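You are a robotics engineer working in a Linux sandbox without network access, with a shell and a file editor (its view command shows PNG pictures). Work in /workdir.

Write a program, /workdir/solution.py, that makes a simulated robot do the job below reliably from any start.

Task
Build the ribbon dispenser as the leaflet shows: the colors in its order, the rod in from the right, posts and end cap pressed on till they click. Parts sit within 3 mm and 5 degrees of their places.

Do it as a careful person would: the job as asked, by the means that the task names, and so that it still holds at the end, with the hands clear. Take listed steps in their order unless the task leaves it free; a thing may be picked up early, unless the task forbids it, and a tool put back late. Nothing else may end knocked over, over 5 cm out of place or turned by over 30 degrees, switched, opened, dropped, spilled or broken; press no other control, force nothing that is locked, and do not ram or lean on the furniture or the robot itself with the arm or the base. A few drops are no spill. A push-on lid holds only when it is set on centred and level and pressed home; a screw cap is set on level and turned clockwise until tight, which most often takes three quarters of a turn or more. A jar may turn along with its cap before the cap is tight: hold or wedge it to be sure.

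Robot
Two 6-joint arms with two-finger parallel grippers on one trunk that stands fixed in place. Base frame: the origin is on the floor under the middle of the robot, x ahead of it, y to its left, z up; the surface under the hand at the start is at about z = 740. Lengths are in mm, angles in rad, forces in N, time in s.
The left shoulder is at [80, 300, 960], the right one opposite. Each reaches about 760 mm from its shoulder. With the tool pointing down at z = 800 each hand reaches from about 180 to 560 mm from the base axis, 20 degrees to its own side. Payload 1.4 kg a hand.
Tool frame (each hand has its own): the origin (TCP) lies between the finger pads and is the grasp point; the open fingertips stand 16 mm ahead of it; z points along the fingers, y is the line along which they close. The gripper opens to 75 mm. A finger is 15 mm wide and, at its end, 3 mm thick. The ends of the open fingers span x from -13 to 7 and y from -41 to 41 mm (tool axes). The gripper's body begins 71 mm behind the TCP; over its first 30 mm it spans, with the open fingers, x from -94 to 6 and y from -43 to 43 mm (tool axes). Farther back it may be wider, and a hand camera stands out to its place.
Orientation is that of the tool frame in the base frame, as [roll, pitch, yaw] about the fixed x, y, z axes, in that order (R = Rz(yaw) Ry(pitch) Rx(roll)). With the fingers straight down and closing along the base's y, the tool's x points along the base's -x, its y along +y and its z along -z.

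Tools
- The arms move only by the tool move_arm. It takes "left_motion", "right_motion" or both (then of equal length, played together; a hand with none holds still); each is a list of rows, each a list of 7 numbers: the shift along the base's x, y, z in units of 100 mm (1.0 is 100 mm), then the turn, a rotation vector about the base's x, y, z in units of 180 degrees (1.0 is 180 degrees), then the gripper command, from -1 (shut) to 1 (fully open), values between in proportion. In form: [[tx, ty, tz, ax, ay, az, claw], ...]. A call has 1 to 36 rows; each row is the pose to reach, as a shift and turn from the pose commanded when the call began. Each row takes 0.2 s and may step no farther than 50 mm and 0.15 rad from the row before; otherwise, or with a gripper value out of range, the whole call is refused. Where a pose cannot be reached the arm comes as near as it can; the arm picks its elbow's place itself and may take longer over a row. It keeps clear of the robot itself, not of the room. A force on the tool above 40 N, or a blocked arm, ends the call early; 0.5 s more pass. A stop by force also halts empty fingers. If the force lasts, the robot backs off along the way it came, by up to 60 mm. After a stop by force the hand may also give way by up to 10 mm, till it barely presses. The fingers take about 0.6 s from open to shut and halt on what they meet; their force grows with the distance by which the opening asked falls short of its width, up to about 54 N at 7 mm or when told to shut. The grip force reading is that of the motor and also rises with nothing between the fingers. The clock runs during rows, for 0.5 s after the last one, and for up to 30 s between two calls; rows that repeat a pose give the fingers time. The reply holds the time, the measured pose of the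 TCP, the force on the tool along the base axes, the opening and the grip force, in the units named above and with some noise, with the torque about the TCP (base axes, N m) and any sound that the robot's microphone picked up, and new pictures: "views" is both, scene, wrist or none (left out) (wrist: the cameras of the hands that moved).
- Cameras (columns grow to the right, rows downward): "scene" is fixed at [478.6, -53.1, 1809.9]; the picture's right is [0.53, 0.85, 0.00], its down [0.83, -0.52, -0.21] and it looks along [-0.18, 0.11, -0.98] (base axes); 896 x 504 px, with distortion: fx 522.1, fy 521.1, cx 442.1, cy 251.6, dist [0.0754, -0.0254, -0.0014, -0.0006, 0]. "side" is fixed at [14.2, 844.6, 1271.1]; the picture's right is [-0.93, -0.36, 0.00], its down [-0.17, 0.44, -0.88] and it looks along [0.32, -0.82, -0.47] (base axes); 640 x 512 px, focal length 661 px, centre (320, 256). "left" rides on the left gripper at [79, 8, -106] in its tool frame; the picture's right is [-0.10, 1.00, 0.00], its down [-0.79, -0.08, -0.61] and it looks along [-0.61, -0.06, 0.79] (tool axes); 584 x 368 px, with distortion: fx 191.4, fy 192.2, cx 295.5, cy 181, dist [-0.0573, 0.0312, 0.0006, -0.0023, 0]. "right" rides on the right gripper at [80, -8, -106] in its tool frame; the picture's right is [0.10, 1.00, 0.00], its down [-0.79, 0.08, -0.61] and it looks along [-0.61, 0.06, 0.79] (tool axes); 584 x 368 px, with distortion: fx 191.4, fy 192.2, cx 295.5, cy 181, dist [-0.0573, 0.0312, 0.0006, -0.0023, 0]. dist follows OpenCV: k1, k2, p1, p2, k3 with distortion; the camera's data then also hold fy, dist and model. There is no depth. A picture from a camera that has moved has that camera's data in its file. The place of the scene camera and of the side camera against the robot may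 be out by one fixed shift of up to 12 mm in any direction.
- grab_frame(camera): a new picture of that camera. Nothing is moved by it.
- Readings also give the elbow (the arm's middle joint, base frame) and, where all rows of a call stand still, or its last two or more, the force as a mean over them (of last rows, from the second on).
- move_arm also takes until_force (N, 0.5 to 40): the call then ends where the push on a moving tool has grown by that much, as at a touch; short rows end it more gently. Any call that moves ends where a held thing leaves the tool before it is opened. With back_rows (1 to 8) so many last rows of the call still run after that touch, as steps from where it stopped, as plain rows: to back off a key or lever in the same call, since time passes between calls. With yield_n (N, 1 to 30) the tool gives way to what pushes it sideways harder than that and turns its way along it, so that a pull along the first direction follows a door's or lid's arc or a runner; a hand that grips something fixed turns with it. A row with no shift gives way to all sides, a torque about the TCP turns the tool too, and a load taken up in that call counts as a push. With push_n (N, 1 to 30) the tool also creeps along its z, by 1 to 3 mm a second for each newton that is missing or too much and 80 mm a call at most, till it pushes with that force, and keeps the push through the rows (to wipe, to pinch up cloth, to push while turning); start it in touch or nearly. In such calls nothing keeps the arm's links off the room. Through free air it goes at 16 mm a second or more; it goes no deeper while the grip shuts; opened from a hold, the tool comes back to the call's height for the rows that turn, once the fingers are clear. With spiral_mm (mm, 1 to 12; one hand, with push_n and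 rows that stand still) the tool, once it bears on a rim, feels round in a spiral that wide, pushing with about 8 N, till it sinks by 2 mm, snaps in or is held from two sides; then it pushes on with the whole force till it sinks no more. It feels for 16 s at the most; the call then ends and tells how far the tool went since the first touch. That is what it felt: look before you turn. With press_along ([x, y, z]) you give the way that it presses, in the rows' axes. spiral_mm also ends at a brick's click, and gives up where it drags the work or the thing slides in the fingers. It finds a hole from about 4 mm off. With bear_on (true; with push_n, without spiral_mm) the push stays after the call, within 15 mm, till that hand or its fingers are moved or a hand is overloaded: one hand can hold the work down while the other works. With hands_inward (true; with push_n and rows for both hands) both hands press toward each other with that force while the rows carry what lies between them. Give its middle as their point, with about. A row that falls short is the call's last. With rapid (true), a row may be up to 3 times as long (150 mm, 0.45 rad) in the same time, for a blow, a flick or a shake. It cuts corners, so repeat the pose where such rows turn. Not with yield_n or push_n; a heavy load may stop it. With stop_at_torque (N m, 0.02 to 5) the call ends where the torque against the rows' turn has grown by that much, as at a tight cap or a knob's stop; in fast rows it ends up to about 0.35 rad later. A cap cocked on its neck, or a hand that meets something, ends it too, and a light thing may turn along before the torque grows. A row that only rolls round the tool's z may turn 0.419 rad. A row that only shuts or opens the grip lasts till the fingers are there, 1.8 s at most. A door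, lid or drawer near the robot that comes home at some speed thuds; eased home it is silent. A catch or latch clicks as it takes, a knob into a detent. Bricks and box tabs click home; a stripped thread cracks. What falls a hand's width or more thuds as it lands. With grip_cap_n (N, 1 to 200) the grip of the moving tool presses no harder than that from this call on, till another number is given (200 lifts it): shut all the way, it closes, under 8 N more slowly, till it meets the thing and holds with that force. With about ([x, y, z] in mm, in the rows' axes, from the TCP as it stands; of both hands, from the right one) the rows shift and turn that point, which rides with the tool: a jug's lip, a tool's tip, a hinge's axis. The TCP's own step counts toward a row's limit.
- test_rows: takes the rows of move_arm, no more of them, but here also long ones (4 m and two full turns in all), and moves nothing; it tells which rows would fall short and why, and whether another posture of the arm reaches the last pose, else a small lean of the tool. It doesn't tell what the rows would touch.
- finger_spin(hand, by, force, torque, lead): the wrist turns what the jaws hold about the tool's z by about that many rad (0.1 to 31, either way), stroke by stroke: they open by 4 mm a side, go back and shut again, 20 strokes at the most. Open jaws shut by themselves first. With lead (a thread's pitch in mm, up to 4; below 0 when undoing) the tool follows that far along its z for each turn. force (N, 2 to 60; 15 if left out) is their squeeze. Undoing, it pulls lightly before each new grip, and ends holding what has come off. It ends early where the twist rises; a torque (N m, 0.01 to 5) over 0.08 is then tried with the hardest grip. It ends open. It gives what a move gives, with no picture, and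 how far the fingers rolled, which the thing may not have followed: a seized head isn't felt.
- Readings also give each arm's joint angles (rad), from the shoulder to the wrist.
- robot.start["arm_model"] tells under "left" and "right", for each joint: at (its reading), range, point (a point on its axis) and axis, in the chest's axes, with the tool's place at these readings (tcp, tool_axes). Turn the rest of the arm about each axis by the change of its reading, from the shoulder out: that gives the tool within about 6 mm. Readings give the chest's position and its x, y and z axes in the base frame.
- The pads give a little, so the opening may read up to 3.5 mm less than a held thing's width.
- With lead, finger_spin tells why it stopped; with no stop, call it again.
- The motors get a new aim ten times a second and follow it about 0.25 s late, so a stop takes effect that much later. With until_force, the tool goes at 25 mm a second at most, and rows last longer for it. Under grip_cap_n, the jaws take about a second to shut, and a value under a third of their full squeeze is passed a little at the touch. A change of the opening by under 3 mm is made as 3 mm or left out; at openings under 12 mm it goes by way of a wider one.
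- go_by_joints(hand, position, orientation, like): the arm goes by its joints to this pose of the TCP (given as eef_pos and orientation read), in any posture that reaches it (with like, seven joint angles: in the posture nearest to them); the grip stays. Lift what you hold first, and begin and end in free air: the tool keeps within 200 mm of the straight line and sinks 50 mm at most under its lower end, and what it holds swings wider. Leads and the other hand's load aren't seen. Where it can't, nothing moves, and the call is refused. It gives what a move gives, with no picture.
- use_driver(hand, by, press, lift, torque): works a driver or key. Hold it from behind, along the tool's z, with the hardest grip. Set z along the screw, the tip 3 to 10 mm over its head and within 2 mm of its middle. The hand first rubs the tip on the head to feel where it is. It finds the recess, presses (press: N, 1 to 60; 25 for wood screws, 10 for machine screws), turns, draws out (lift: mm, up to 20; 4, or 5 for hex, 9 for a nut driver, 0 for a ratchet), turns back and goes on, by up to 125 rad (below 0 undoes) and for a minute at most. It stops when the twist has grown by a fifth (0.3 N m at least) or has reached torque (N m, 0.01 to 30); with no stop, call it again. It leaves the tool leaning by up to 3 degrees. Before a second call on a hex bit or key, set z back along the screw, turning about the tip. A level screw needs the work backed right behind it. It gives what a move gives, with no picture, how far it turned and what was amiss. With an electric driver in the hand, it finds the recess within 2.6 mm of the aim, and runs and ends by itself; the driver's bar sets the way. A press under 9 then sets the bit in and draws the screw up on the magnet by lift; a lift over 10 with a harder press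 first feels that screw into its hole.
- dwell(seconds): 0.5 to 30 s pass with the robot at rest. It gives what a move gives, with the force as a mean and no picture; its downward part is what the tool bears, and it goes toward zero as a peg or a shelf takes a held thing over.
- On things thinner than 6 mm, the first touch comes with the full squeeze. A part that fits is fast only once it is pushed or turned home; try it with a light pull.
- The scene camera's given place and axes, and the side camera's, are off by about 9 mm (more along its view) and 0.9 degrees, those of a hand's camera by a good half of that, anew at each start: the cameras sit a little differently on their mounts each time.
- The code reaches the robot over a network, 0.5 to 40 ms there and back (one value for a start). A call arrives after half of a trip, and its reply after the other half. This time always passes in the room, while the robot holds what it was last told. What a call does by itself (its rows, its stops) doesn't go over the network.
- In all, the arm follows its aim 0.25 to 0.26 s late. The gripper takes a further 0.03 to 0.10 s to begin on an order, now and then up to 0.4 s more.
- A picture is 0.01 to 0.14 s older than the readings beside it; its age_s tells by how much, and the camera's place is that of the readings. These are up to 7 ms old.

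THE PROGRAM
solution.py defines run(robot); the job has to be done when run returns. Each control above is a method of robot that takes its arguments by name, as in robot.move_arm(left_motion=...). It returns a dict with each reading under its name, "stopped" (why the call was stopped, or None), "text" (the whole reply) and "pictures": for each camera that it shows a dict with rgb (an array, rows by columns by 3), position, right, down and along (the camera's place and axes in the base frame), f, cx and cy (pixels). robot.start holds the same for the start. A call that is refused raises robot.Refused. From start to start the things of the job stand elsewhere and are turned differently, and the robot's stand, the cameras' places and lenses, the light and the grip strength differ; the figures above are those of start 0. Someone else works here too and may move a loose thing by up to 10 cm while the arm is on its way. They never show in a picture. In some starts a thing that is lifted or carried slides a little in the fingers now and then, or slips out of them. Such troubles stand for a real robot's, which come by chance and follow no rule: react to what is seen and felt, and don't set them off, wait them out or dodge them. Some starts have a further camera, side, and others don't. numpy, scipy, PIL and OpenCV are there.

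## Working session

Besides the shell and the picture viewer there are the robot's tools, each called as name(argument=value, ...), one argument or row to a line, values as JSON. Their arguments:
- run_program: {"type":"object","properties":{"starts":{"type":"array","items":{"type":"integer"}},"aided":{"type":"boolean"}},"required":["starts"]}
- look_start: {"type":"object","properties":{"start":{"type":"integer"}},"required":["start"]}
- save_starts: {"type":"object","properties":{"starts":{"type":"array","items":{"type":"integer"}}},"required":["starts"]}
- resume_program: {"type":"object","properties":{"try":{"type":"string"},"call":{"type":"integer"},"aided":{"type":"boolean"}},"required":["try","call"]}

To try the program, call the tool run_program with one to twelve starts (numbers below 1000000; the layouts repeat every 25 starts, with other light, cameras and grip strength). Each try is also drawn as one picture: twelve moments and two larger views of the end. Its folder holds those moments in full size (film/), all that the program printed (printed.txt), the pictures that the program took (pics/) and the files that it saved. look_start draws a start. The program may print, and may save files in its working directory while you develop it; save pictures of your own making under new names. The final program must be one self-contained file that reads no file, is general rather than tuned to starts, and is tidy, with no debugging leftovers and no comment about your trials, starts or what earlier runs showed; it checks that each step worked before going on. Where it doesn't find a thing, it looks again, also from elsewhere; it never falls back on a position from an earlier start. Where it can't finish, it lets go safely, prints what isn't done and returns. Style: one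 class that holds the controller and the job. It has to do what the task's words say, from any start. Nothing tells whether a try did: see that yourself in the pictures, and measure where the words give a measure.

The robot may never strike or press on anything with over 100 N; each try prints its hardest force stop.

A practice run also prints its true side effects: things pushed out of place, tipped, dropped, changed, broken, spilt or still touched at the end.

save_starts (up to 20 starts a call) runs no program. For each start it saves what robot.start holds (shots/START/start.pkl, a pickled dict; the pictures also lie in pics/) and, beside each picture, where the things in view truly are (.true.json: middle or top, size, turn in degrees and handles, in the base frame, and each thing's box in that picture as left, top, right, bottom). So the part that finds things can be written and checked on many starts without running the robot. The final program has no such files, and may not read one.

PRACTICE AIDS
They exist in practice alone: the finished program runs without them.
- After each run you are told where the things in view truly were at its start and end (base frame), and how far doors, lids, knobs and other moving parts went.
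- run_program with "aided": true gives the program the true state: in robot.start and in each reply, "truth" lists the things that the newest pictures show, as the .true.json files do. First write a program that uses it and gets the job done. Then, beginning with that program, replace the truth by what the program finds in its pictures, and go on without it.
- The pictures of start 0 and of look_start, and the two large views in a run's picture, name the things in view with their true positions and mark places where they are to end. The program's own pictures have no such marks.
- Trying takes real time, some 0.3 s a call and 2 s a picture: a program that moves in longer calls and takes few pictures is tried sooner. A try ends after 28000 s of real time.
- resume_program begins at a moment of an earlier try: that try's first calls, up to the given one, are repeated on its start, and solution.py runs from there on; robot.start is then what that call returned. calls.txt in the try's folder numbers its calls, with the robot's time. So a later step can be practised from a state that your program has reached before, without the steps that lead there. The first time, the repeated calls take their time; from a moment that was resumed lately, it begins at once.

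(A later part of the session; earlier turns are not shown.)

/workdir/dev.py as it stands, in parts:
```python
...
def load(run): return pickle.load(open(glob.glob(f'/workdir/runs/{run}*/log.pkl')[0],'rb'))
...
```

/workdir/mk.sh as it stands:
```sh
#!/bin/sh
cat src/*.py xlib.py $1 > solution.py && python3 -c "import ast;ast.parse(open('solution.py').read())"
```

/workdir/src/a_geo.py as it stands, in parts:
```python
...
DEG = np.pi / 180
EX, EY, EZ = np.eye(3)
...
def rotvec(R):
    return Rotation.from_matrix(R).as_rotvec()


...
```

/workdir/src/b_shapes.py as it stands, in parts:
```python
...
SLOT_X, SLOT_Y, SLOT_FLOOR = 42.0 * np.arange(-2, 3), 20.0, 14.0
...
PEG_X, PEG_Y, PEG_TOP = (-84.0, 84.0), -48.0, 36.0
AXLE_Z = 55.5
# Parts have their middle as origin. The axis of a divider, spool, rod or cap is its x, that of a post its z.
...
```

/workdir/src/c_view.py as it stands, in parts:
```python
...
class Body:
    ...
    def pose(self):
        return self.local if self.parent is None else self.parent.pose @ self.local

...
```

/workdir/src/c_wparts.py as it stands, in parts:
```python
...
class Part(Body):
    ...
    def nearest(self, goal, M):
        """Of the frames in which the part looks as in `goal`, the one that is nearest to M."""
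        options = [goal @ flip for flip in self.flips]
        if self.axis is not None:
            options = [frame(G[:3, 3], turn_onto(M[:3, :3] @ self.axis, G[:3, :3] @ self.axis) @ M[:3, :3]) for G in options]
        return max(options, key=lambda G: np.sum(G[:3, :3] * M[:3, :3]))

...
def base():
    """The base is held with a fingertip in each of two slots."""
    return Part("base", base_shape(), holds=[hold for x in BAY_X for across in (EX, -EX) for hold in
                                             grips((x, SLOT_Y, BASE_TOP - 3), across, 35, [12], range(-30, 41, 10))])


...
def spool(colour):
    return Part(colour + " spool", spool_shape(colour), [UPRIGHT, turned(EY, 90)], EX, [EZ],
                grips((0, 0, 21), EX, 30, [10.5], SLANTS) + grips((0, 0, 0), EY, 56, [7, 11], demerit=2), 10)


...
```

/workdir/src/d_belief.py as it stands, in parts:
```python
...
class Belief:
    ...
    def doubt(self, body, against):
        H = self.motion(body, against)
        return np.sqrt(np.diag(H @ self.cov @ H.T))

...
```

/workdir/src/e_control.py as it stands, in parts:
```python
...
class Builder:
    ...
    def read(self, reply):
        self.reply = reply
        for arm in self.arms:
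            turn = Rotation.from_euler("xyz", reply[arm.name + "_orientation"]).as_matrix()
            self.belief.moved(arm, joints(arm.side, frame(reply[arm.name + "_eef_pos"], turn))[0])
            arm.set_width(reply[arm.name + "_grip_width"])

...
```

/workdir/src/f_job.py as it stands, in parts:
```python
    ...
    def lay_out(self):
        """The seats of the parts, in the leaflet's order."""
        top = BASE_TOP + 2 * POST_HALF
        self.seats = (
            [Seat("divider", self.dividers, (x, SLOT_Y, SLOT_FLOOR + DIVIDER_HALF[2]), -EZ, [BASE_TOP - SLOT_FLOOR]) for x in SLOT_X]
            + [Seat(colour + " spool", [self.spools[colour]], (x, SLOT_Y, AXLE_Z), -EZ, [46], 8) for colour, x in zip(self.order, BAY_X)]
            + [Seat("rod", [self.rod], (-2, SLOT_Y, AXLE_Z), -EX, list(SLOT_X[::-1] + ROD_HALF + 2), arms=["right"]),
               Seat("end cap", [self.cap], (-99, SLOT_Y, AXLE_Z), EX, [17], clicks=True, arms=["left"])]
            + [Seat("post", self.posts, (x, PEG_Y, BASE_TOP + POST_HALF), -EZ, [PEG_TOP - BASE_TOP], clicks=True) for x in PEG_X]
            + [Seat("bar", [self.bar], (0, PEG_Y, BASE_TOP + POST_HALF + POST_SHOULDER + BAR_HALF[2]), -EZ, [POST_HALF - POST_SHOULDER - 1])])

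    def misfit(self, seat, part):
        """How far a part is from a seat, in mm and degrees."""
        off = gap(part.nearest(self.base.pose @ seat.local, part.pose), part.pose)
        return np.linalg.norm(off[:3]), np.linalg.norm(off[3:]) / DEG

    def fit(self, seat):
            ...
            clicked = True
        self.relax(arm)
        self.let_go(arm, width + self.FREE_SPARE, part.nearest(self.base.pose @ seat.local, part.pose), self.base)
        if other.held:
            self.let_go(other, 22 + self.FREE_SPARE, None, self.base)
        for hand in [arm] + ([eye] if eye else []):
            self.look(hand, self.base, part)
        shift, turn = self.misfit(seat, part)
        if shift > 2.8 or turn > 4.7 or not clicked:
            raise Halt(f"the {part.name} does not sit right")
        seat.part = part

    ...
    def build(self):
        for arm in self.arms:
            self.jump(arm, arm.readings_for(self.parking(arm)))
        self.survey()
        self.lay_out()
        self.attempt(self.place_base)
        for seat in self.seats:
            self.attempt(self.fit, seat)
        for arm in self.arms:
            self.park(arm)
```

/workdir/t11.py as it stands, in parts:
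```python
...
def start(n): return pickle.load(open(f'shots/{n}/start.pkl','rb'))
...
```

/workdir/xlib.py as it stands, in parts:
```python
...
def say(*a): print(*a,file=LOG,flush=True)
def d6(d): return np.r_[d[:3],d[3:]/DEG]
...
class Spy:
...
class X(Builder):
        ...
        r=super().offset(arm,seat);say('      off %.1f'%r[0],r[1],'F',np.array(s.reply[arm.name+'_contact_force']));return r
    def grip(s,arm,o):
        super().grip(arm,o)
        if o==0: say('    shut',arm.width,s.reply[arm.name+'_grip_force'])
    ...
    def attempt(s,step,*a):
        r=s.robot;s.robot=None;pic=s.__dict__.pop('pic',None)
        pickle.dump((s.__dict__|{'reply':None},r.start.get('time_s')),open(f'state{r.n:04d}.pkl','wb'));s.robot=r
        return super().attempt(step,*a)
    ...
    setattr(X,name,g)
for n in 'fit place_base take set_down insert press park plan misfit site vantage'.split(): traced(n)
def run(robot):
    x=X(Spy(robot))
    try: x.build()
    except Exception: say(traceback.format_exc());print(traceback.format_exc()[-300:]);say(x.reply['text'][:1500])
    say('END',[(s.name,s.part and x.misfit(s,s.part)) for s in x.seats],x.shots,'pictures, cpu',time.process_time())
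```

run_program(
  starts=[23],
  aided=true,
)

```text
start 23: the program ran to its end; ended at 27 s after 11 calls; force stops 0; side effects: none; picture: runs/012_start23/film.png
truly, at the start (base frame, mm): dispenser base middle [401.0, 89.0, 758.0], turned -100.0 degrees; white divider middle [235.0, 471.0, 779.0], turned -79.0 degrees; white divider middle [243.0, 426.0, 779.0], turned -79.0 degrees; white divider middle [252.0, 380.0, 779.0], turned -79.0 degrees; white divider middle [261.0, 335.0, 779.0], turned -79.0 degrees; white divider middle [269.0, 290.0, 779.0], turned -79.0 degrees; pink ribbon spool middle [372.0, 371.0, 776.0], turned 11.0 degrees; green ribbon spool middle [384.0, 308.0, 776.0], turned 11.0 degrees; yellow ribbon spool middle [348.0, 496.0, 776.0], turned 11.0 degrees; purple ribbon spool middle [360.0, 433.0, 776.0], turned 11.0 degrees; spool rod middle [434.0, -232.0, 764.0], turned -156.0 degrees; dark guide bar middle [374.0, -257.0, 760.0], turned -66.0 degrees; rod end cap middle [334.0, -356.0, 759.0], turned 24.0 degrees; brass guide post middle [241.0, -189.0, 756.0], turned -20.0 degrees; brass guide post middle [240.0, -244.0, 756.0], turned 167.0 degrees; rod board middle [369.0, -259.0, 752.0], turned -66.0 degrees
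truly, at the end (base frame, mm): dispenser base middle [401.0, 89.0, 758.0], turned -100.0 degrees; white divider middle [235.0, 471.0, 779.0], turned -79.0 degrees; white divider middle [243.0, 426.0, 779.0], turned -79.0 degrees; white divider middle [252.0, 380.0, 779.0], turned -79.0 degrees; white divider middle [261.0, 335.0, 779.0], turned -79.0 degrees; white divider middle [269.0, 290.0, 779.0], turned -79.0 degrees; pink ribbon spool middle [372.0, 371.0, 776.0], turned 11.0 degrees; green ribbon spool middle [384.0, 308.0, 776.0], turned 11.0 degrees; yellow ribbon spool middle [348.0, 496.0, 776.0], turned 11.0 degrees; purple ribbon spool middle [360.0, 433.0, 776.0], turned 11.0 degrees; spool rod middle [434.0, -232.0, 764.0], turned -156.0 degrees; dark guide bar middle [374.0, -257.0, 760.0], turned -66.0 degrees; rod end cap middle [334.0, -356.0, 759.0], turned 24.0 degrees; brass guide post middle [241.0, -189.0, 756.0], turned -20.0 degrees; brass guide post middle [240.0, -244.0, 756.0], turned 167.0 degrees; rod board middle [369.0, -259.0, 752.0], turned -66.0 degrees
ump((s.__dict__|{'reply':None},r.start.get('time_s')),open(f'state{r.n:04d}.pkl','wb'));s.robot=r
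    ~~~~~~~~~~~^^^^^^^^^^^^^^^^^^^^^^^^^^^^^^^^^^^^^^^^^^^^^^^^^^^^^^^^^^^^^^^^^^^^^^^^^^^^^^^^^^^^
_pickle.PicklingError: Can't pickle <class '<run_path>.Belief'>: import of module '<run_path>' failed
```

```bash
cd /workdir && python3 - <<'E'
s=open('xlib.py').read()
s=s.replace("""def run(robot):
    x=X(Spy(robot))
    try: x.build()
""","""def run(robot):
    import types
    m=types.ModuleType(__name__);m.__dict__.update(globals());sys.modules[__name__]=m
    if robot.start['time_s']>0:
        x=X.__new__(X);src=open('/workdir/resume.txt').read().strip();d,n=pickle.load(open(src,'rb'));x.__dict__.update(d);x.robot=Spy(robot);x.robot.n=n;x.reply=robot.start
        say('resumed',src)
    else: x=X(Spy(robot))
    try:
        if robot.start['time_s']>0: x.assemble()
        else: x.build()
""")
s=s.replace("r.start.get('time_s')),open","r.n),open")
open('xlib.py','w').write(s)
s=open('src/f_job.py').read()
s=s.replace("""        self.attempt(self.place_base)
        for seat in self.seats:
            self.attempt(self.fit, seat)
""","""        self.assemble()

    def assemble(self):
        if not any(seat.part for seat in self.seats):
            self.attempt(self.place_base)
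        for seat in self.seats:
            if not seat.part:
                self.attempt(self.fit, seat)
""")
open('src/f_job.py','w').write(s)
E
./mk.sh; cat runs/012_start23/log.txt | head -50; cat runs/012_start23/calls.txt
```

```text
2 3s park left
2 3s park right
    v1 find rod board True [ 359.9 -259.   740. ] z [-0.0, 0.0, 1.0] x [0.39, -0.92, 0.0] 1.7s
    v1 find spool board True [311.  387.5 740. ] z [0.0, -0.0, 1.0] x [0.17, -0.98, -0.0] 2.0s
    v1 find base True [401.9  83.6 740. ] z [-0.0, -0.0, 1.0] x [-0.18, -0.98, -0.0] 0.9s
    v1 find post True [ 237.8 -192.6  755.9] z [0.94, -0.33, 0.08] x [0.08, -0.02, -1.0] 0.7s
    v1 find post True [ 237.3 -248.5  747.9] z [-0.96, 0.27, -0.0] x [0.0, 0.0, -1.0] 0.7s
  vantage -> (2.8 <290 -326 848|yaw 45 lean 14 side 0>) 0.0s
    v2 r [rod ] base9 spoo7 rod 9 bar10 rod4 divi3 end 9
  vantage -> (2.8 <372 -22 817|yaw 75 lean 29 side 0>) 0.0s
    v3 r [base] base7 base7 spoo8 gree6 pink4 purp4 yell2
  vantage -> (2.7 <258 368 891|yaw 15 lean 14 side 0>) 0.0s
    v4 l [spoo] base9 spoo9 divi7 divi9 divi9 divi9 divi9 gree8 pink8 purp7 yell8
  vantage -> (2.7 <338 168 845|yaw -59 lean 14 side 0>) 0.0s
    v5 l [base] base9 spoo10 rod 8 rod9
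Traceback (most recent call last):
  File "solution.py", line 1834, in run
    try: x.build()
         ~~~~~~~^^
  File "solution.py", line 1749, in build
    self.attempt(self.place_base)
    ~~~~~~~~~~~~^^^^^^^^^^^^^^^^^
  File "solution.py", line 1817, in attempt
    pickle.dump((s.__dict__|{'reply':None},r.start.get('time_s')),open(f'state{r.n:04d}.pkl','wb'));s.robot=r
    ~~~~~~~~~~~^^^^^^^^^^^^^^^^^^^^^^^^^^^^^^^^^^^^^^^^^^^^^^^^^^^^^^^^^^^^^^^^^^^^^^^^^^^^^^^^^^^^
_pickle.PicklingError: Can't pickle <class '<run_path>.Belief'>: import of module '<run_path>' failed

time_s: 27.1
left_eef_pos: [336.9, 160.8, 847.3]
left_orientation: [3.133, 0.309, 2.023]
left_contact_force: [-0.9, 0.1, 1.3]
left_mean force: [-0.67, 0.13, 0.09]
left_torque: [0.0, 0.02, 0.02]
left_grip_width: 75.0
left_grip_force: 0.0
left_joint angles: [0.454, 0.18, 0.0, 2.169, 0.543, 1.391, -0.641]
left_elbow: [120.1, 271.1, 1219.9]
right_eef_pos: [368.9, -18.1, 820.9]
right_orientation: [3.128, 0.536, -1.871]
right_contact_force: [-1.5, 0.2, 0.7]
right_mean force: [-0.17, -0.52, 0.38]
right_torque: [-0.04, -0.02, -0.03]
right_grip_width: 75.0
right_grip_force: 0.1
right_joint angles: [0.672, 0.469, 0.0, 1.941, 0.283, 1.267, -0.532]
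right_elbow: [168.9, -212.9, 1195.1]
left joints allow a turn about the tool's z of: [1.396, -2.793]
chest position: [-0.2, 0.1, 960.0]
chest axes: [[1.0, 0.0, 0.0], [0.0, 1.0, 0.0], [0.0, 0.0, 1.0]]
END [('divider', None), ('divider', None), ('divider', None), ('divider', None), ('divider', None), ('pink spool', None), ('green spool', None), ('yellow spool', None), ('purple spool', None), ('rod', None), ('end cap', None), ('post', None), ('post', None), ('bar', None)] 5 pictures, cpu 8.939816607
1 1.4 s go_by_joints
2 2.6 s go_by_joints
3 2.6 s grab_frame
4 16.1 s move_arm
5 16.1 s grab_frame
6 19.9 s move_arm
7 19.9 s grab_frame
8 23.3 s move_arm
9 23.3 s grab_frame
10 27.1 s move_arm
11 27.1 s grab_frame
```

run_program(
  starts=[23],
  aided=true,
)

```text
start 23: the program ran to its end; ended at 292 s after 192 calls; force stops 0; side effects: none; picture: runs/013_start23/film.png
truly, at the start (base frame, mm): dispenser base middle [401.0, 89.0, 758.0], turned -100.0 degrees; white divider middle [235.0, 471.0, 779.0], turned -79.0 degrees; white divider middle [243.0, 426.0, 779.0], turned -79.0 degrees; white divider middle [252.0, 380.0, 779.0], turned -79.0 degrees; white divider middle [261.0, 335.0, 779.0], turned -79.0 degrees; white divider middle [269.0, 290.0, 779.0], turned -79.0 degrees; pink ribbon spool middle [372.0, 371.0, 776.0], turned 11.0 degrees; green ribbon spool middle [384.0, 308.0, 776.0], turned 11.0 degrees; yellow ribbon spool middle [348.0, 496.0, 776.0], turned 11.0 degrees; purple ribbon spool middle [360.0, 433.0, 776.0], turned 11.0 degrees; spool rod middle [434.0, -232.0, 764.0], turned -156.0 degrees; dark guide bar middle [374.0, -257.0, 760.0], turned -66.0 degrees; rod end cap middle [334.0, -356.0, 759.0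], turned 24.0 degrees; brass guide post middle [241.0, -189.0, 756.0], turned -20.0 degrees; brass guide post middle [240.0, -244.0, 756.0], turned 167.0 degrees; rod board middle [369.0, -259.0, 752.0], turned -66.0 degrees
truly, at the end (base frame, mm): dispenser base middle [391.0, 38.0, 758.0], turned -91.0 degrees; white divider middle [410.0, -46.0, 785.0], turned -91.0 degrees; white divider middle [410.0, -4.0, 785.0], turned -91.0 degrees; white divider middle [412.0, 39.0, 785.0], turned -91.0 degrees; white divider middle [412.0, 80.0, 785.0], turned -91.0 degrees; white divider middle [413.0, 122.0, 785.0], turned -91.0 degrees; pink ribbon spool middle [412.0, 98.0, 794.0], turned -1.0 degrees; green ribbon spool middle [411.0, 60.0, 794.0], turned -1.0 degrees; yellow ribbon spool middle [411.0, 16.0, 794.0], turned -1.0 degrees; purple ribbon spool middle [360.0, 433.0, 776.0], turned 11.0 degrees; spool rod middle [434.0, -232.0, 764.0], turned -156.0 degrees; dark guide bar middle [374.0, -257.0, 760.0], turned -66.0 degrees; rod end cap middle [334.0, -356.0, 759.0], turned 24.0 degrees; brass guide post middle [241.0, -189.0, 756.0], turned -20.0 degrees; brass guide post middle [240.0, -244.0, 756.0], turned 167.0 degrees; spool board middle [306.0, 391.0, 750.0], turned -79.0 degrees
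                      ~~~~~~~~~^^^^^^^^^^^^
  File "solution.py", line 1829, in g
    try: r=f(s,*a,**k)
           ~^^^^^^^^^^
  File "solution.py", line 1528, in plan
    raise Halt(f"no hand can bring the {part.name} to its place")
<run_path>.Halt: no hand can bring the yellow spool to its place
```

```bash
cd /workdir && cut -c1-210 runs/013_start23/log.txt | sed -n 16,260p
```

```text
11 27s place_base
  site -> <390 40 740|yaw -90 lean -180 side 0> 0.0s
11 27s take left base <-63 20 35|yaw 90 lean 0 side 0> 35 4
    v6 l [base] base9 spoo9 rod 9 gree4
    shut 34.9 51.2
       [('l', [431.3, 145.3, 776.2], [-0.5, 4.3, 0.3], [-0.32, 0.07, 0.01])]
       [('l', [431.5, 129.7, 775.2], [0.4, 7.0, 1.4], [0.02, 0.16, -0.07])]
       [('l', [428.8, 108.0, 775.1], [0.0, 7.7, -1.0], [0.1, -0.05, -0.12])]
       [('l', [428.0, 96.2, 776.4], [1.4, 6.4, 0.9], [0.25, -0.15, -0.12])]
       [('l', [421.2, 98.8, 775.6], [3.0, -1.0, 0.2], [0.21, 0.01, -0.5])]
       [('l', [410.4, 101.8, 775.5], [3.8, -2.1, 3.1], [0.1, -0.11, -0.31])]
    v7 l [base] base9 spoo9 rod 8 gree7
  site -> <390 40 740|yaw -90 lean -180 side 0> 0.0s
26 45s fit divider
  plan -> (left <0 0 21|yaw 90 lean 0 side 0> 6 <412 121 806|yaw 0 lean 0 side 0> None) 0.0s
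26 45s take left divider <0 0 21|yaw 90 lean 0 side 0> 6
26 45s park right
    v8 l [divi] base9 spoo8 divi7 divi8 divi9 divi9 divi9 gree7 pink8 purp8 yell8
    shut 5.4 51.2
  vantage -> (3.7 <323 11 800|yaw 59 lean 42 side 0>) 0.2s
    v9 l [base,divi] base9 spoo9 rod 8 divi7 divi7 gree7
35 69s insert left divider <412 121 806|yaw 0 lean 0 side 0> (left right)
    v10 l [base,divi] base9 spoo9 rod 8 divi7 divi7 gree7
    v11 r [base,divi] base7 base7 spoo8 rod 5 divi5 divi5 divi8 gree6
      off 18.2 [ 0.2 -0.7  0. ] F [0.9 0.5 0.1]
      off 18.2 [ 0.2 -0.7  0. ] F [0.9 0.5 0.1]
      off 5.1 [-0.3 -0.   0. ] F [0.5 0.3 0.5]
    v12 l [base,divi] base9 spoo9 rod 8 divi7 divi7 gree6
    v13 r [base,divi] base7 base7 spoo8 rod 6 divi5 divi5 divi6 divi6 gree6
  misfit -> (0.9 0.9) 0.0s
45 78s fit divider
  plan -> (left <0 0 21|yaw 90 lean 0 side 0> 6 <412 79 806|yaw -1 lean 0 side 0> None) 0.1s
45 78s take left divider <0 0 21|yaw 90 lean 0 side 0> 6
    v14 l [divi] base9 spoo8 divi8 divi9 divi9 divi8 divi7 pink8 purp8 yell7
    shut 5.4 50.8
  vantage -> (3.3 <360 -24 861|yaw 75 lean 42 side 0>) 0.2s
    v15 l [base,divi] base9 spoo9 rod 8 rod8 divi8 divi8 divi9 gree6
53 95s insert left divider <412 79 806|yaw -1 lean 0 side 0> (left right)
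    v16 l [base,divi] base9 spoo9 rod 8 rod8 divi7 divi7 divi9 gree6
    v17 r [base,divi] base9 spoo9 divi4 divi8 divi8 gree7 pink5 purp4 yell2
      off 15.8 [-0.9 -0.4  0. ] F [-1.1 -0.6  1.2]
      off 15.8 [-0.9 -0.4  0. ] F [-1.1 -0.6  1.2]
      off 7.4 [-0.1  0.6  0. ] F [-0.3  0.3  0.4]
    v18 l [base,divi] base9 spoo9 rod 8 rod8 divi8 divi9 gree6
    v19 r [base,divi] base9 spoo9 divi4 divi7 divi7 divi8 gree7 pink5 purp4 yell2
  misfit -> (0.3 1.1) 0.0s
63 104s fit divider
  plan -> (left <0 0 21|yaw 90 lean 0 side 0> 6 <410 37 806|yaw 0 lean 0 side 0> None) 0.1s
63 104s take left divider <0 0 21|yaw 90 lean 0 side 0> 6
    v20 l [divi] base8 spoo8 divi7 divi9 divi8 divi8 divi6 gree7 pink7 yell7
    shut 5.4 50.6
  vantage -> (2.9 <386 -92 799|yaw 90 lean 42 side 0>) 0.2s
    v21 l [base,divi] base9 spoo9 rod 8 bar7 rod9 divi8 divi8 divi8 divi8 gree8
71 121s insert left divider <410 37 806|yaw 0 lean 0 side 0> (left right)
    v22 l [base,divi] base9 spoo8 rod 8 bar9 rod8 divi7 divi7 divi8 divi8
    v23 r [base,divi] base7 base7 spoo8 rod 9 bar8 rod7 divi0 divi7 divi7 gree4 purp1
      off 18.2 [-0.5  1.1  0. ] F [-0.4  0.1 -0.4]
      off 15.2 [-0.2  0.6  0. ] F [ 0.2 -0.2  0. ]
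      off 5.7 [0.6 0.5 0. ] F [ 0.8 -0.6  0. ]
    v24 l [base,divi] base9 spoo9 rod 8 bar8 rod8 divi8 divi8 divi8 divi8 gree7
    v25 r [base,divi] base7 base7 spoo8 rod 8 bar8 rod8 divi1 divi6 divi5 gree3 purp1
  misfit -> (0.9 1.2) 0.0s
82 131s fit divider
  plan -> (left <0 -1 20|yaw 90 lean 10 side 0> 6 <408 -4 805|yaw 0 lean 10 side 0> None) 0.0s
82 131s take left divider <0 -1 20|yaw 90 lean 10 side 0> 6
    v26 l [divi] base8 spoo8 divi9 divi8 divi8 divi7 gree7 pink8 purp7 yell9
    shut 5.5 51.7
  vantage -> (2.7 <386 -135 799|yaw 90 lean 42 side 0>) 0.2s
    v27 l [base,divi] base9 spoo7 rod 8 bar6 rod8 divi8 divi8 divi9 divi9 divi7
90 149s insert left divider <408 -4 805|yaw 0 lean 10 side 0> (left right)
    v28 l [base,divi] base9 rod 8 bar7 rod7 divi7 divi7 divi8 divi9 divi7
    v29 r [base,divi] base7 base7 spoo7 rod 9 bar8 rod8 divi1 divi7 divi7 gree2 purp1 yell1
      off 17.4 [-1.1  1.3  0. ] F [ 0.4 -0.1  0.2]
      off 13.4 [-1.2  0.   0. ] F [-0.1  0.4  0.9]
      off 6.6 [0.4 0.3 0. ] F [ 0.   0.1 -0.6]
    v30 l [base,divi] base9 spoo9 rod 8 bar6 rod8 divi8 divi9 divi9 divi7
    v31 r [base,divi] base7 base7 spoo7 rod 9 bar8 rod8 divi0 divi6 divi6 gree1 pink1 purp1 yell1
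  misfit -> (0.5 0.7) 0.0s
101 159s fit divider
  plan -> (left <0 -1 20|yaw 90 lean 10 side 0> 6 <408 -46 805|yaw 0 lean 10 side 0> None) 0.1s
101 159s take left divider <0 -1 20|yaw 90 lean 10 side 0> 6
    v32 l [divi] base8 spoo9 divi8 divi5 gree7 pink8 purp8 yell8
    shut 5.4 51.0
  vantage -> (2.7 <385 -177 799|yaw 90 lean 42 side 0>) 0.2s
    v33 l [base,divi] base9 rod 8 bar6 rod8 divi8 divi9 divi9 divi8 divi8
109 178s insert left divider <408 -46 805|yaw 0 lean 10 side 0> (left right)
    v34 l [base,divi] base8 rod 8 bar5 rod8 divi8 divi9 divi9 divi9 divi8
    v35 r [base,divi] base7 base8 spoo8 rod 9 bar9 rod8 divi8 divi8 pink0 yell6
      off 18.0 [0.7 0.8 0. ] F [-0.2 -1.   0.7]
      off 18.0 [0.7 0.8 0. ] F [-0.2 -1.   0.7]
      off 2.4 [ 0.1 -0.5  0. ] F [ 0.4 -0.8 -0.3]
    v36 l [base,divi] base9 rod 9 bar6 rod8 divi8 divi8 divi9 divi8 divi7
    v37 r [base,divi] base8 base8 spoo8 rod 9 bar9 rod8 divi7 divi7 gree1 pink0 yell5
  misfit -> (0.6 0.8) 0.0s
119 186s fit pink spool
  plan -> (left <0 4 30|yaw 90 lean 5 side 0> 30 <416 100 834|yaw 0 lean 5 side 0> None) 0.1s
119 186s take left pink spool <0 4 30|yaw 90 lean 5 side 0> 30
    v38 l [pink] base8 spoo9 divi4 gree7 pink8 pink8 purp8 yell7
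    shut 29.4 51.1
  vantage -> (3.3 <365 -29 851|yaw 75 lean 42 side 0>) 0.2s
    v39 l [base,pink] base8 base8 spoo9 rod 8 bar4 rod7 divi8 divi8 divi9 divi9 divi7 gree7 pink8 pink8
127 202s insert left pink spool <416 100 834|yaw 0 lean 5 side 0> (left right)
    v40 l [base,pink] base8 base8 spoo9 rod 8 rod8 divi8 divi8 divi9 divi9 divi8 gree7 pink8 pink8
    v41 r [base,pink] base9 spoo9 divi6 divi9 divi7 divi9 divi8 gree6 pink6 pink6 purp3 yell1
      off 48.8 [0.4 0.6 0. ] F [0.4 0.3 0. ]
      off 48.8 [0.4 0.6 0. ] F [0.4 0.3 0. ]
      off 38.8 [0.6 0.3 0. ] F [-0.1  1.  -1. ]
    v42 l [base,pink] base8 base8 spoo9 rod 7 rod7 divi8 divi8 divi9 divi8 divi8 gree6 pink9
    v43 r [base,pink] base9 spoo9 divi6 divi9 divi7 divi8 divi8 gree6 pink7 pink7 purp3 yell1
  misfit -> (2.8 0.8) 0.0s
137 212s fit green spool
  plan -> (left <0 0 31|yaw 90 lean 0 side 0> 30 <411 58 835|yaw 0 lean 0 side 0> None) 0.1s
137 212s take left green spool <0 0 31|yaw 90 lean 0 side 0> 30
    v44 l [gree] base8 spoo9 divi7 divi8 gree8 pink6 purp7 yell7
    shut 29.3 51.6
  vantage -> (3.5 <332 -57 851|yaw 59 lean 42 side 0>) 0.2s
    v45 l [base,gree] base8 spoo9 rod 9 bar7 rod7 divi7 divi9 divi9 divi5 divi9 gree7 gree7 pink8
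145 225s insert left green spool <411 58 835|yaw 0 lean 0 side 0> (left right)
    v46 l [base,gree] base8 base8 spoo9 rod 8 bar7 rod6 divi7 divi8 divi9 divi8 divi9 gree7 gree7 pink8
    v47 r [base,gree] base8 base8 spoo9 rod 9 divi7 divi8 divi8 divi9 divi5 gree7 gree7 pink8 purp6 yell5
      off 48.5 [-0.2  0.1  0. ] F [-0.6 -0.2  0.8]
      off 48.5 [-0.2  0.1  0. ] F [-0.6 -0.2  0.8]
      off 36.7 [-1.   0.5  0. ] F [ 1.3 -0.3 -0.4]
    v48 l [base,gree] base7 base7 spoo9 rod 8 bar6 rod7 divi8 divi9 divi9 divi6 divi8 gree8 gree8 pink8
    v49 r [base,gree] base8 base7 spoo9 rod 9 divi7 divi8 divi8 divi8 divi6 gree6 gree7 pink7 purp6 yell5
  misfit -> (2.2 0.7) 0.0s
155 234s fit yellow spool
  plan -> (left <0 -1 31|yaw 90 lean 10 side 0> 30 <409 16 834|yaw 0 lean 10 side 0> None) 0.1s
155 234s take left yellow spool <0 -1 31|yaw 90 lean 10 side 0> 30
    v50 l [yell] base7 spoo9 purp8 yell8 yell8
    shut 29.3 50.9
  vantage -> (3.5 <331 -98 851|yaw 59 lean 42 side 0>) 0.2s
    v51 l [base,yell] base8 base8 spoo9 rod 8 bar7 rod8 divi7 divi9 divi9 divi8 divi10 gree8 pink8 yell7 yell7
163 251s insert left yellow spool <409 16 834|yaw 0 lean 10 side 0> (left right)
    v52 l [base,yell] base7 base8 spoo9 rod 8 bar7 rod8 divi8 divi9 divi9 divi9 divi9 gree8 pink8 yell7 yell7
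    v53 r [base,yell] base8 base8 spoo8 rod 9 rod7 divi7 divi8 divi7 divi6 divi6 gree5 pink6 purp4 yell7 yell7
      off 47.7 [-1.8  0.4  0. ] F [ 1.4  0.  -0.9]
      off 46.7 [-0.2 -0.2  0. ] F [ 1.3 -0.5 -1. ]
      off 39.4 [ 0.5 -0.   0. ] F [-0.9  0.9  0.5]
    v54 l [base,yell] base8 base8 spoo9 rod 8 bar7 rod8 divi8 divi8 divi8 divi9 divi9 gree8 pink7 yell8
    v55 r [base,yell] base8 base8 spoo8 rod 9 rod8 divi7 divi9 divi7 divi6 divi6 gree6 pink6 purp4 yell6 yell7
  misfit -> (4.6 3.8) 0.0s
HALT the yellow spool does not sit right
174 262s fit yellow spool
  plan -> (right <1 0 10|yaw -180 lean 9 side 0> 56 <410 14 814|yaw 89 lean 10 side 0> None) 0.1s
174 262s take right yellow spool <1 0 10|yaw -180 lean 9 side 0> 56
174 262s park left
    v56 r [yell] base8 spoo9 divi8 divi8 divi7 divi8 divi9 gree7 pink8 yell8
    shut 54.8 51.1
  vantage -> (inf None) 0.2s
    v57 r [base,yell] base9 spoo9 divi8 divi9 divi7 yell7 yell7
182 280s insert right yellow spool <410 14 814|yaw 89 lean 10 side 0> (right)
    v58 r [base,yell] base8 spoo9 divi7 divi8 divi7 divi10 yell7 yell7
      off 50.9 [1.2 1.2 0. ] F [ 0.3  0.1 -0.1]
      off 48.4 [1.2 0.7 0. ] F [-0.8 -1.2 -0.1]
      off 38.0 [0.2 0.3 0. ] F [-0.7 -0.2 -0.5]
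    v59 r [base,yell] base9 spoo10 divi8 divi9 divi5 divi8 divi9 gree7 pink8 yell8
  misfit -> (3.4 0.5) 0.0s
HALT the yellow spool does not sit right
192 292s fit yellow spool
HALT no hand can bring the yellow spool to its place
192 292s fit yellow spool
HALT no hand can bring the yellow spool to its place
192 292s fit yellow spool
HALT no hand can bring the yellow spool to its place
192 292s fit yellow spool
HALT no hand can bring the yellow spool to its place
Traceback (most recent call last):
  File "solution.py", line 1846, in run
    else: x.build()
          ~~~~~~~^^
  File "solution.py", line 1749, in build
    self.assemble()
    ~~~~~~~~~~~~~^^
  File "solution.py", line 1756, in assemble
    self.attempt(self.fit, seat)
    ~~~~~~~~~~~~^^^^^^^^^^^^^^^^
  File "solution.py", line 1823, in attempt
    return super().attempt(step,*a)
           ~~~~~~~~~~~~~~~^^^^^^^^^
  File "solution.py", line 1742, in attempt
    raise trouble
  File "solution.py", line 1739, in attempt
    return step(*arguments)
  File "solution.py", line 1829, in g
    try: r=f(s,*a,**k)
           ~^^^^^^^^^^
  File "solution.py", line 1681, in fit
    arm, planned, width = self.fetch(part, seat)
                          ~~~~~~~~~~^^^^^^^^^^^^
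  File "solution.py", line 1535, in fetch
    arm, hold, width, end, rest = self.plan(part, seat)
                                  ~~~~~~~~~^^^^^^^^^^^^
  File "solution.py", line 1829, in g
    try: r=f(s,*a,**k)
           ~^^^^^^^^^^
  File "solution.py", line 1528, in plan
    raise Halt(f"no hand can bring the {part.name} to its place")
<run_path>.Halt: no hand can bring the yellow spool to its place

time_s: 291.6
left_eef_pos: [203.0, 509.1, 965.4]
left_orientation: [-3.132, 0.047, -2.244]
left_contact_force: [1.2, 1.1, -0.3]
left_torque: [0.0, -0.01, -0.02]
left_grip_width: 39.4
left_grip_force: 0.0
left_joint angles: [-0.967, 0.054, 0.0, 1.822, 1.22, 1.559, -0.07]
left_elbow: [79.1, 328.1, 1223.9]
right_eef_pos: [407.1, 20.4, 860.0]
right_orientation: [-3.126, 0.175, -1.644]
right_contact_force: [0.2, 0.3, -0.5]
right_torque: [0.01, -0.01, -0.02]
right_grip_width: 64.8
right_grip_force: 0.1
right_joint angles: [0.77, 0.86, 0.0, 1.059, 1.08, 1.468, -0.717]
right_elbow: [218.0, -147.1, 1131.9]
right joints allow a turn about the tool's z of: [2.793, -1.222]
chest position: [-0.2, 0.1, 960.0]
chest axes: [[1.0, 0.0, 0.0], [0.0, 1.0, 0.0], [0.0, 0.0, 1.0]]
  misfit -> (0.6 0.2) 0.0s
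  misfit -> (0.3 0.4) 0.0s
  misfit -> (0.6 0.2) 0.0s
  misfit -> (0.4 0.2) 0.0s
  misfit -> (0.2 0.5) 0.0s
  misfit -> (2.9 0.6) 0.0s
  misfit -> (1.9 1.1) 0.0s
END [('divider', (np.float64(0.6086849854604216), np.float64(0.24634072154932293))), ('divider', (np.float64(0.34361245902728327), np.float64(0.4219724765602193))), ('divider', (np.float64(0.5667118223741027), 
```

View /workdir/runs/013_start23/film.png

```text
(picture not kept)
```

```bash
cd /workdir && ls runs/013_start23 | head -20; ls runs/013_start23/pics | tail -4; python3 - <<'E'
import json,glob
f=sorted(glob.glob('shots/23/**/*scene*.true.json',recursive=True))[0]
d=json.load(open(f))
print(json.dumps(d)[:1500])
E
```

```text
calls.txt
film
film.png
log.txt
pics
printed.txt
solution.py
state0011.pkl
state0026.pkl
state0045.pkl
state0063.pkl
state0082.pkl
state0101.pkl
state0119.pkl
state0137.pkl
state0155.pkl
v001.jpg
v002.jpg
v003.jpg
v004.jpg
215_right.json
215_right.png
223_right.json
223_right.png
{"time_s": 0.0, "things": [{"name": "dispenser base", "centre": [401.0, 89.0, 758.0], "size": [216.0, 136.0, 36.0], "yaw": -100.0, "tilt": 0, "foot_top_z": [740.0, 776.0], "box": [443, 163, 565, 293]}, {"name": "white divider", "centre": [235.0, 471.0, 779.0], "size": [6.0, 70.0, 62.0], "yaw": -79.0, "tilt": 0, "foot_top_z": [748.0, 810.0], "box": [294, 115, 325, 154]}, {"name": "white divider", "centre": [243.0, 426.0, 779.0], "size": [6.0, 70.0, 62.0], "yaw": -79.0, "tilt": 0, "foot_top_z": [748.0, 810.0], "box": [312, 129, 342, 168]}, {"name": "white divider", "centre": [252.0, 380.0, 779.0], "size": [6.0, 70.0, 62.0], "yaw": -79.0, "tilt": 0, "foot_top_z": [748.0, 810.0], "box": [330, 142, 360, 182]}, {"name": "white divider", "centre": [261.0, 335.0, 779.0], "size": [6.0, 70.0, 62.0], "yaw": -79.0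, "tilt": 0, "foot_top_z": [748.0, 810.0], "box": [349, 157, 378, 195]}, {"name": "white divider", "centre": [269.0, 290.0, 779.0], "size": [6.0, 70.0, 62.0], "yaw": -79.0, "tilt": 0, "foot_top_z": [748.0, 810.0], "box": [368, 171, 396, 209]}, {"name": "pink ribbon spool", "centre": [372.0, 371.0, 776.0], "size": [56.0, 56.0, 30.0], "yaw": 11.0, "tilt": 90, "foot_top_z": [747.0, 805.0], "box": [381, 114, 412, 146]}, {"name": "green ribbon spool", "centre": [384.0, 308.0, 776.0], "size": [56.0, 56.0, 30.0], "yaw": 11.0, "tilt": 90, "foot_top_z": [747.0, 805.0], "box": [407, 131, 437, 164]}, {"name": "yellow ribbon spool", "centre": [348.0, 496.0, 776.0], "size": [56.0, 56.0, 30.0
```

```bash
cd /workdir && cat mont.py crop.py; rm -f tmp/a.png; python3 - <<'E'
import cv2,numpy as np
ims=[cv2.imread(f'runs/013_start23/v{n:03d}.jpg') for n in (41,43,52,54)]
im=np.vstack([np.hstack(ims[:2]),np.hstack(ims[2:])])
cv2.imwrite('tmp/a.png',cv2.resize(im,None,fx=.8,fy=.8,interpolation=cv2.INTER_AREA))
E
```

```text
import sys,cv2,numpy as np
def mont(ims,cols,out,s=1):
    ims=[cv2.imread(i) if isinstance(i,str) else i for i in ims]
    if s!=1: ims=[cv2.resize(i,None,fx=s,fy=s,interpolation=cv2.INTER_CUBIC if s>1 else cv2.INTER_AREA) for i in ims]
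    h=max(i.shape[0] for i in ims);w=max(i.shape[1] for i in ims)
    ims=[cv2.copyMakeBorder(i,0,h-i.shape[0],0,w-i.shape[1],cv2.BORDER_CONSTANT) for i in ims]
    while len(ims)%cols: ims.append(np.zeros_like(ims[0]))
    cv2.imwrite(out,np.vstack([np.hstack(ims[i:i+cols]) for i in range(0,len(ims),cols)]))
if __name__=='__main__':
    mont(sys.argv[4:],int(sys.argv[1]),sys.argv[3],float(sys.argv[2]))
import sys,cv2
def crop(path,x0,y0,x1,y1,s,out,rot=0):
    im=cv2.imread(path)[y0:y1,x0:x1]
    im=cv2.resize(im,None,fx=s,fy=s,interpolation=cv2.INTER_CUBIC)
    if rot: im=cv2.rotate(im,cv2.ROTATE_180)
    cv2.imwrite(out,im)
if __name__=='__main__':
    a=sys.argv
    crop(a[1],*map(int,a[2:6]),float(a[6]),a[7],len(a)>8)
```

View /workdir/tmp/a.png

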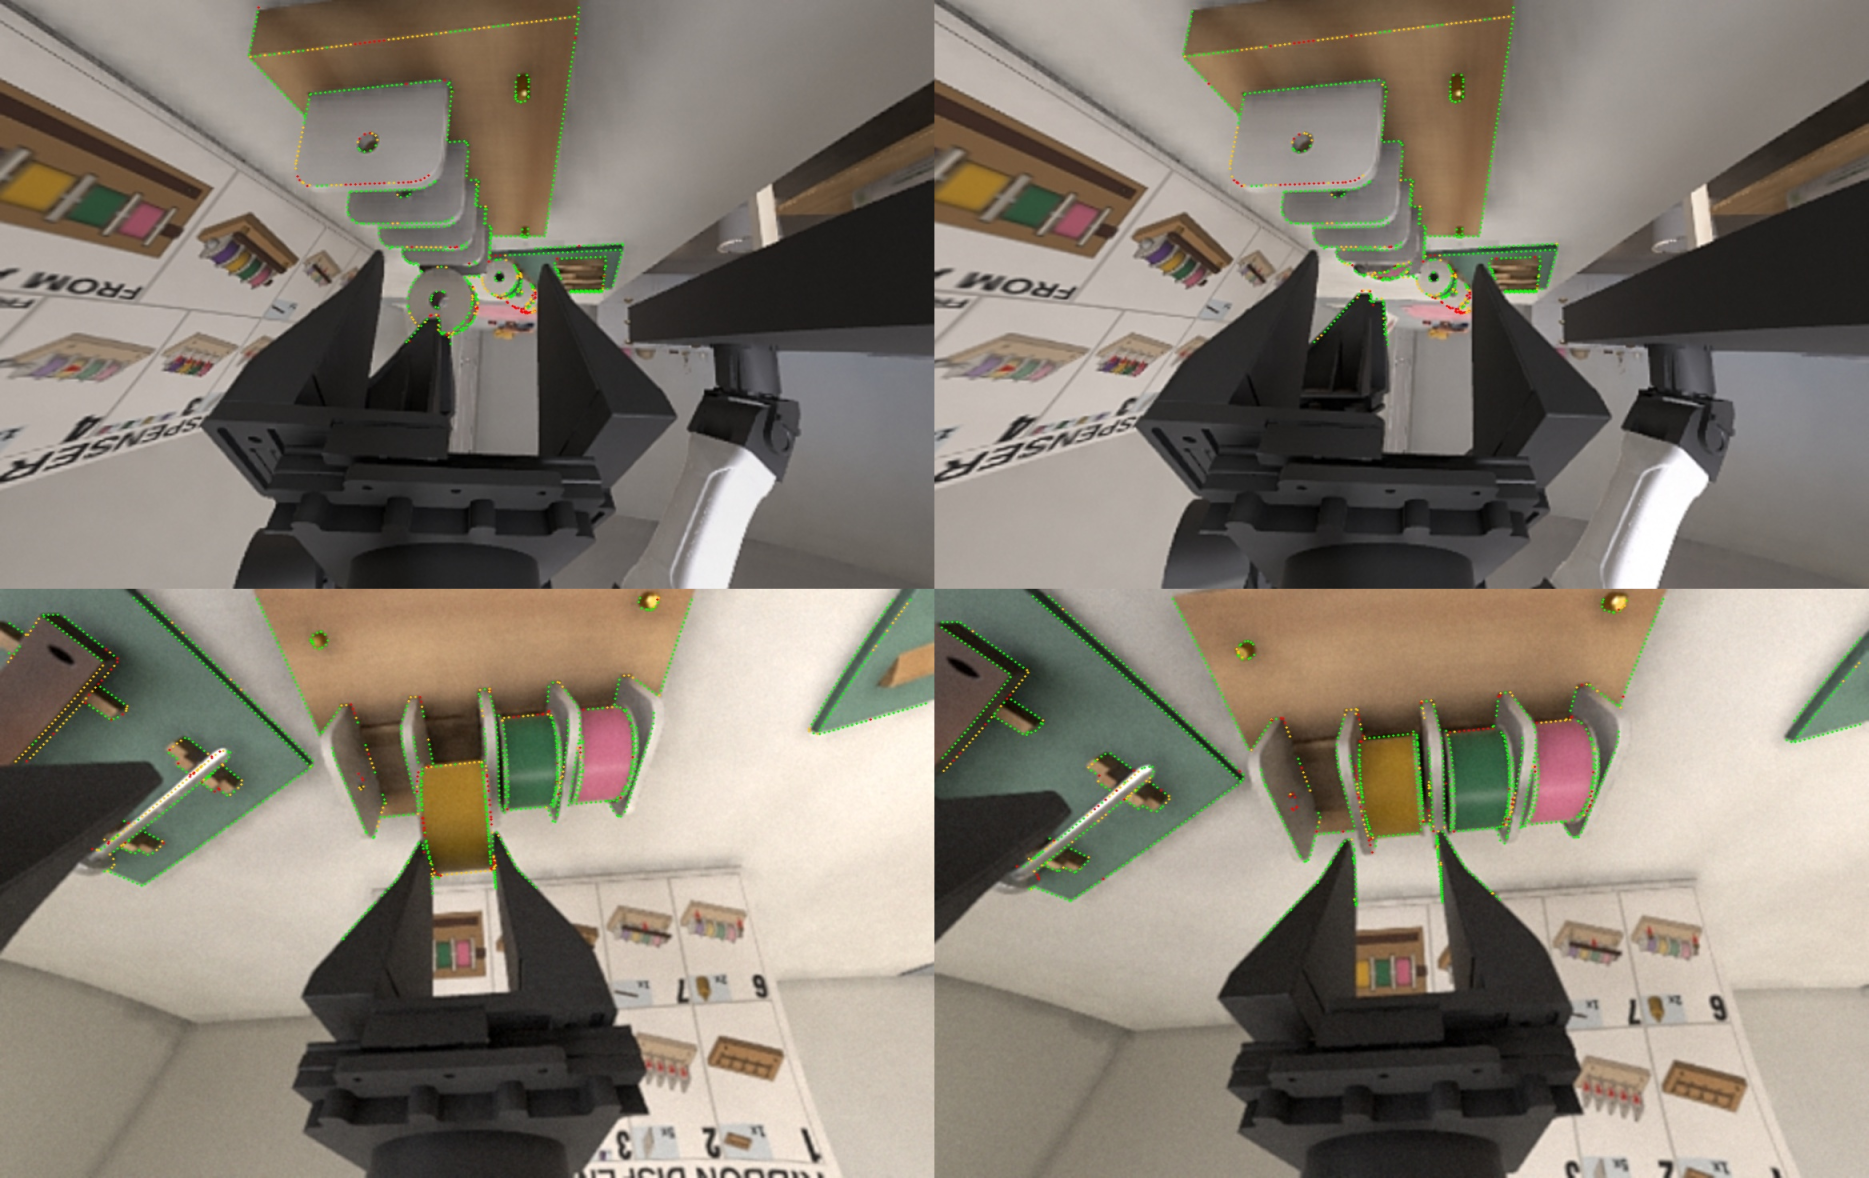

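```bash
cd /workdir && python3 - <<'E'
s=open('xlib.py').read()
s=s.replace("""        say('resumed',src)
""","""        say('resumed',src)
        for p in x.parts:
            f={'base':base,'divider':divider,'rod':rod,'end cap':cap,'post':post,'bar':bar}.get(p.name) or (p.name.endswith(' spool') and (lambda:spool(p.name.split()[0])))
            if f: p.__dict__.update({k:v for k,v in vars(f()).items() if k not in('parent','local','state','lost','sure') and (k not in vars(p) or k not in ('seen',))})
        old=[s.part for s in x.seats];x.lay_out()
        for s,p in zip(x.seats,old): s.part=p
""")
s=s.replace("""    def grip(s,arm,o):""","""    def misfit(s,seat,part):
        H=s.base.pose@seat.local;G=part.nearest(H,part.pose);Rb=s.base.pose[:3,:3]
        say('    misfit',seat.name,Rb.T@(part.place-H[:3,3]),Rb.T@rotvec(part.pose[:3,:3]@G[:3,:3].T)/DEG,'doubt',d6(s.belief.doubt(part,s.base)))
        return super().misfit(seat,part)
    def grip(s,arm,o):""")
s=s.replace("park plan misfit site","park plan site")
s=s.replace("say('END',[(s.name,s.part and x.misfit(s,s.part)) for s in x.seats],x.shots","[s.part and x.misfit(s,s.part) for s in x.seats];say('END',sum(bool(s.part) for s in x.seats),x.shots")
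s=s.replace("say(traceback.format_exc());print(traceback.format_exc()[-300:]);say(x.reply['text'][:1500])","say(traceback.format_exc()[-900:]);print(traceback.format_exc()[-150:])")
open('xlib.py','w').write(s)
s=open('src/f_job.py').read()
s=s.replace("(x, SLOT_Y, AXLE_Z), -EZ, [46], 8)","(x, SLOT_Y, SPOOL_Z), -EZ, [47], 9.5)")
s=s.replace("if shift > 2.8 or turn > 4.7 or not clicked:","if shift > 5 or turn > 8 or not clicked:")
open('src/f_job.py','w').write(s)
s=open('src/b_shapes.py').read()
s=s.replace("AXLE_Z = 55.5","AXLE_Z, SPOOL_Z = 55.5, 54.0")
open('src/b_shapes.py','w').write(s)
E
./mk.sh; echo /workdir/runs/013_start23/state0155.pkl > resume.txt
```

```text
(no output)
```

resume_program(
  try="013_start23",
  call=155,
  aided=true,
)

```text
start 23: the program ran to its end; ended at 491 s after 146 calls; force stops 0; side effects: ribbon cap is still touched; picture: runs/014_start23/film.png
truly, at the start (base frame, mm): dispenser base middle [401.0, 89.0, 758.0], turned -100.0 degrees; white divider middle [235.0, 471.0, 779.0], turned -79.0 degrees; white divider middle [243.0, 426.0, 779.0], turned -79.0 degrees; white divider middle [252.0, 380.0, 779.0], turned -79.0 degrees; white divider middle [261.0, 335.0, 779.0], turned -79.0 degrees; white divider middle [269.0, 290.0, 779.0], turned -79.0 degrees; pink ribbon spool middle [372.0, 371.0, 776.0], turned 11.0 degrees; green ribbon spool middle [384.0, 308.0, 776.0], turned 11.0 degrees; yellow ribbon spool middle [348.0, 496.0, 776.0], turned 11.0 degrees; purple ribbon spool middle [360.0, 433.0, 776.0], turned 11.0 degrees; spool rod middle [434.0, -232.0, 764.0], turned -156.0 degrees; dark guide bar middle [374.0, -257.0, 760.0], turned -66.0 degrees; rod end cap middle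 [334.0, -356.0, 759.0], turned 24.0 degrees; brass guide post middle [241.0, -189.0, 756.0], turned -20.0 degrees; brass guide post middle [240.0, -244.0, 756.0], turned 167.0 degrees; rod board middle [369.0, -259.0, 752.0], turned -66.0 degrees
truly, at the end (base frame, mm): dispenser base middle [391.0, 38.0, 758.0], turned -91.0 degrees; white divider middle [410.0, -47.0, 785.0], turned -91.0 degrees; white divider middle [411.0, -5.0, 785.0], turned -91.0 degrees; white divider middle [412.0, 37.0, 785.0], turned -91.0 degrees; white divider middle [412.0, 80.0, 785.0], turned -91.0 degrees; white divider middle [413.0, 121.0, 785.0], turned -91.0 degrees; pink ribbon spool middle [412.0, 98.0, 794.0], turned -1.0 degrees; green ribbon spool middle [411.0, 59.0, 794.0], turned -1.0 degrees; yellow ribbon spool middle [412.0, 18.0, 794.0], turned 179.0 degrees; purple ribbon spool middle [411.0, -26.0, 794.0], turned -1.0 degrees; spool rod middle [412.0, 37.0, 794.0], turned 179.0 degrees; dark guide bar middle [373.0, -257.0, 760.0], turned -66.0 degrees; rod end cap middle [231.0, 98.0, 817.0], turned 179.0 degrees; brass guide post middle [241.0, -190.0, 756.0], turned -113.0 degrees; brass guide post middle [207.0, -288.0, 748.0], turned -146.0 degrees; rod board middle [369.0, -259.0, 752.0], turned -66.0 degrees

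  File "solution.py", line 1164, in play
    raise Halt(self.reply["stopped"] or "a pose was out of reach")
<run_path>.Halt: a pose was out of reach
```

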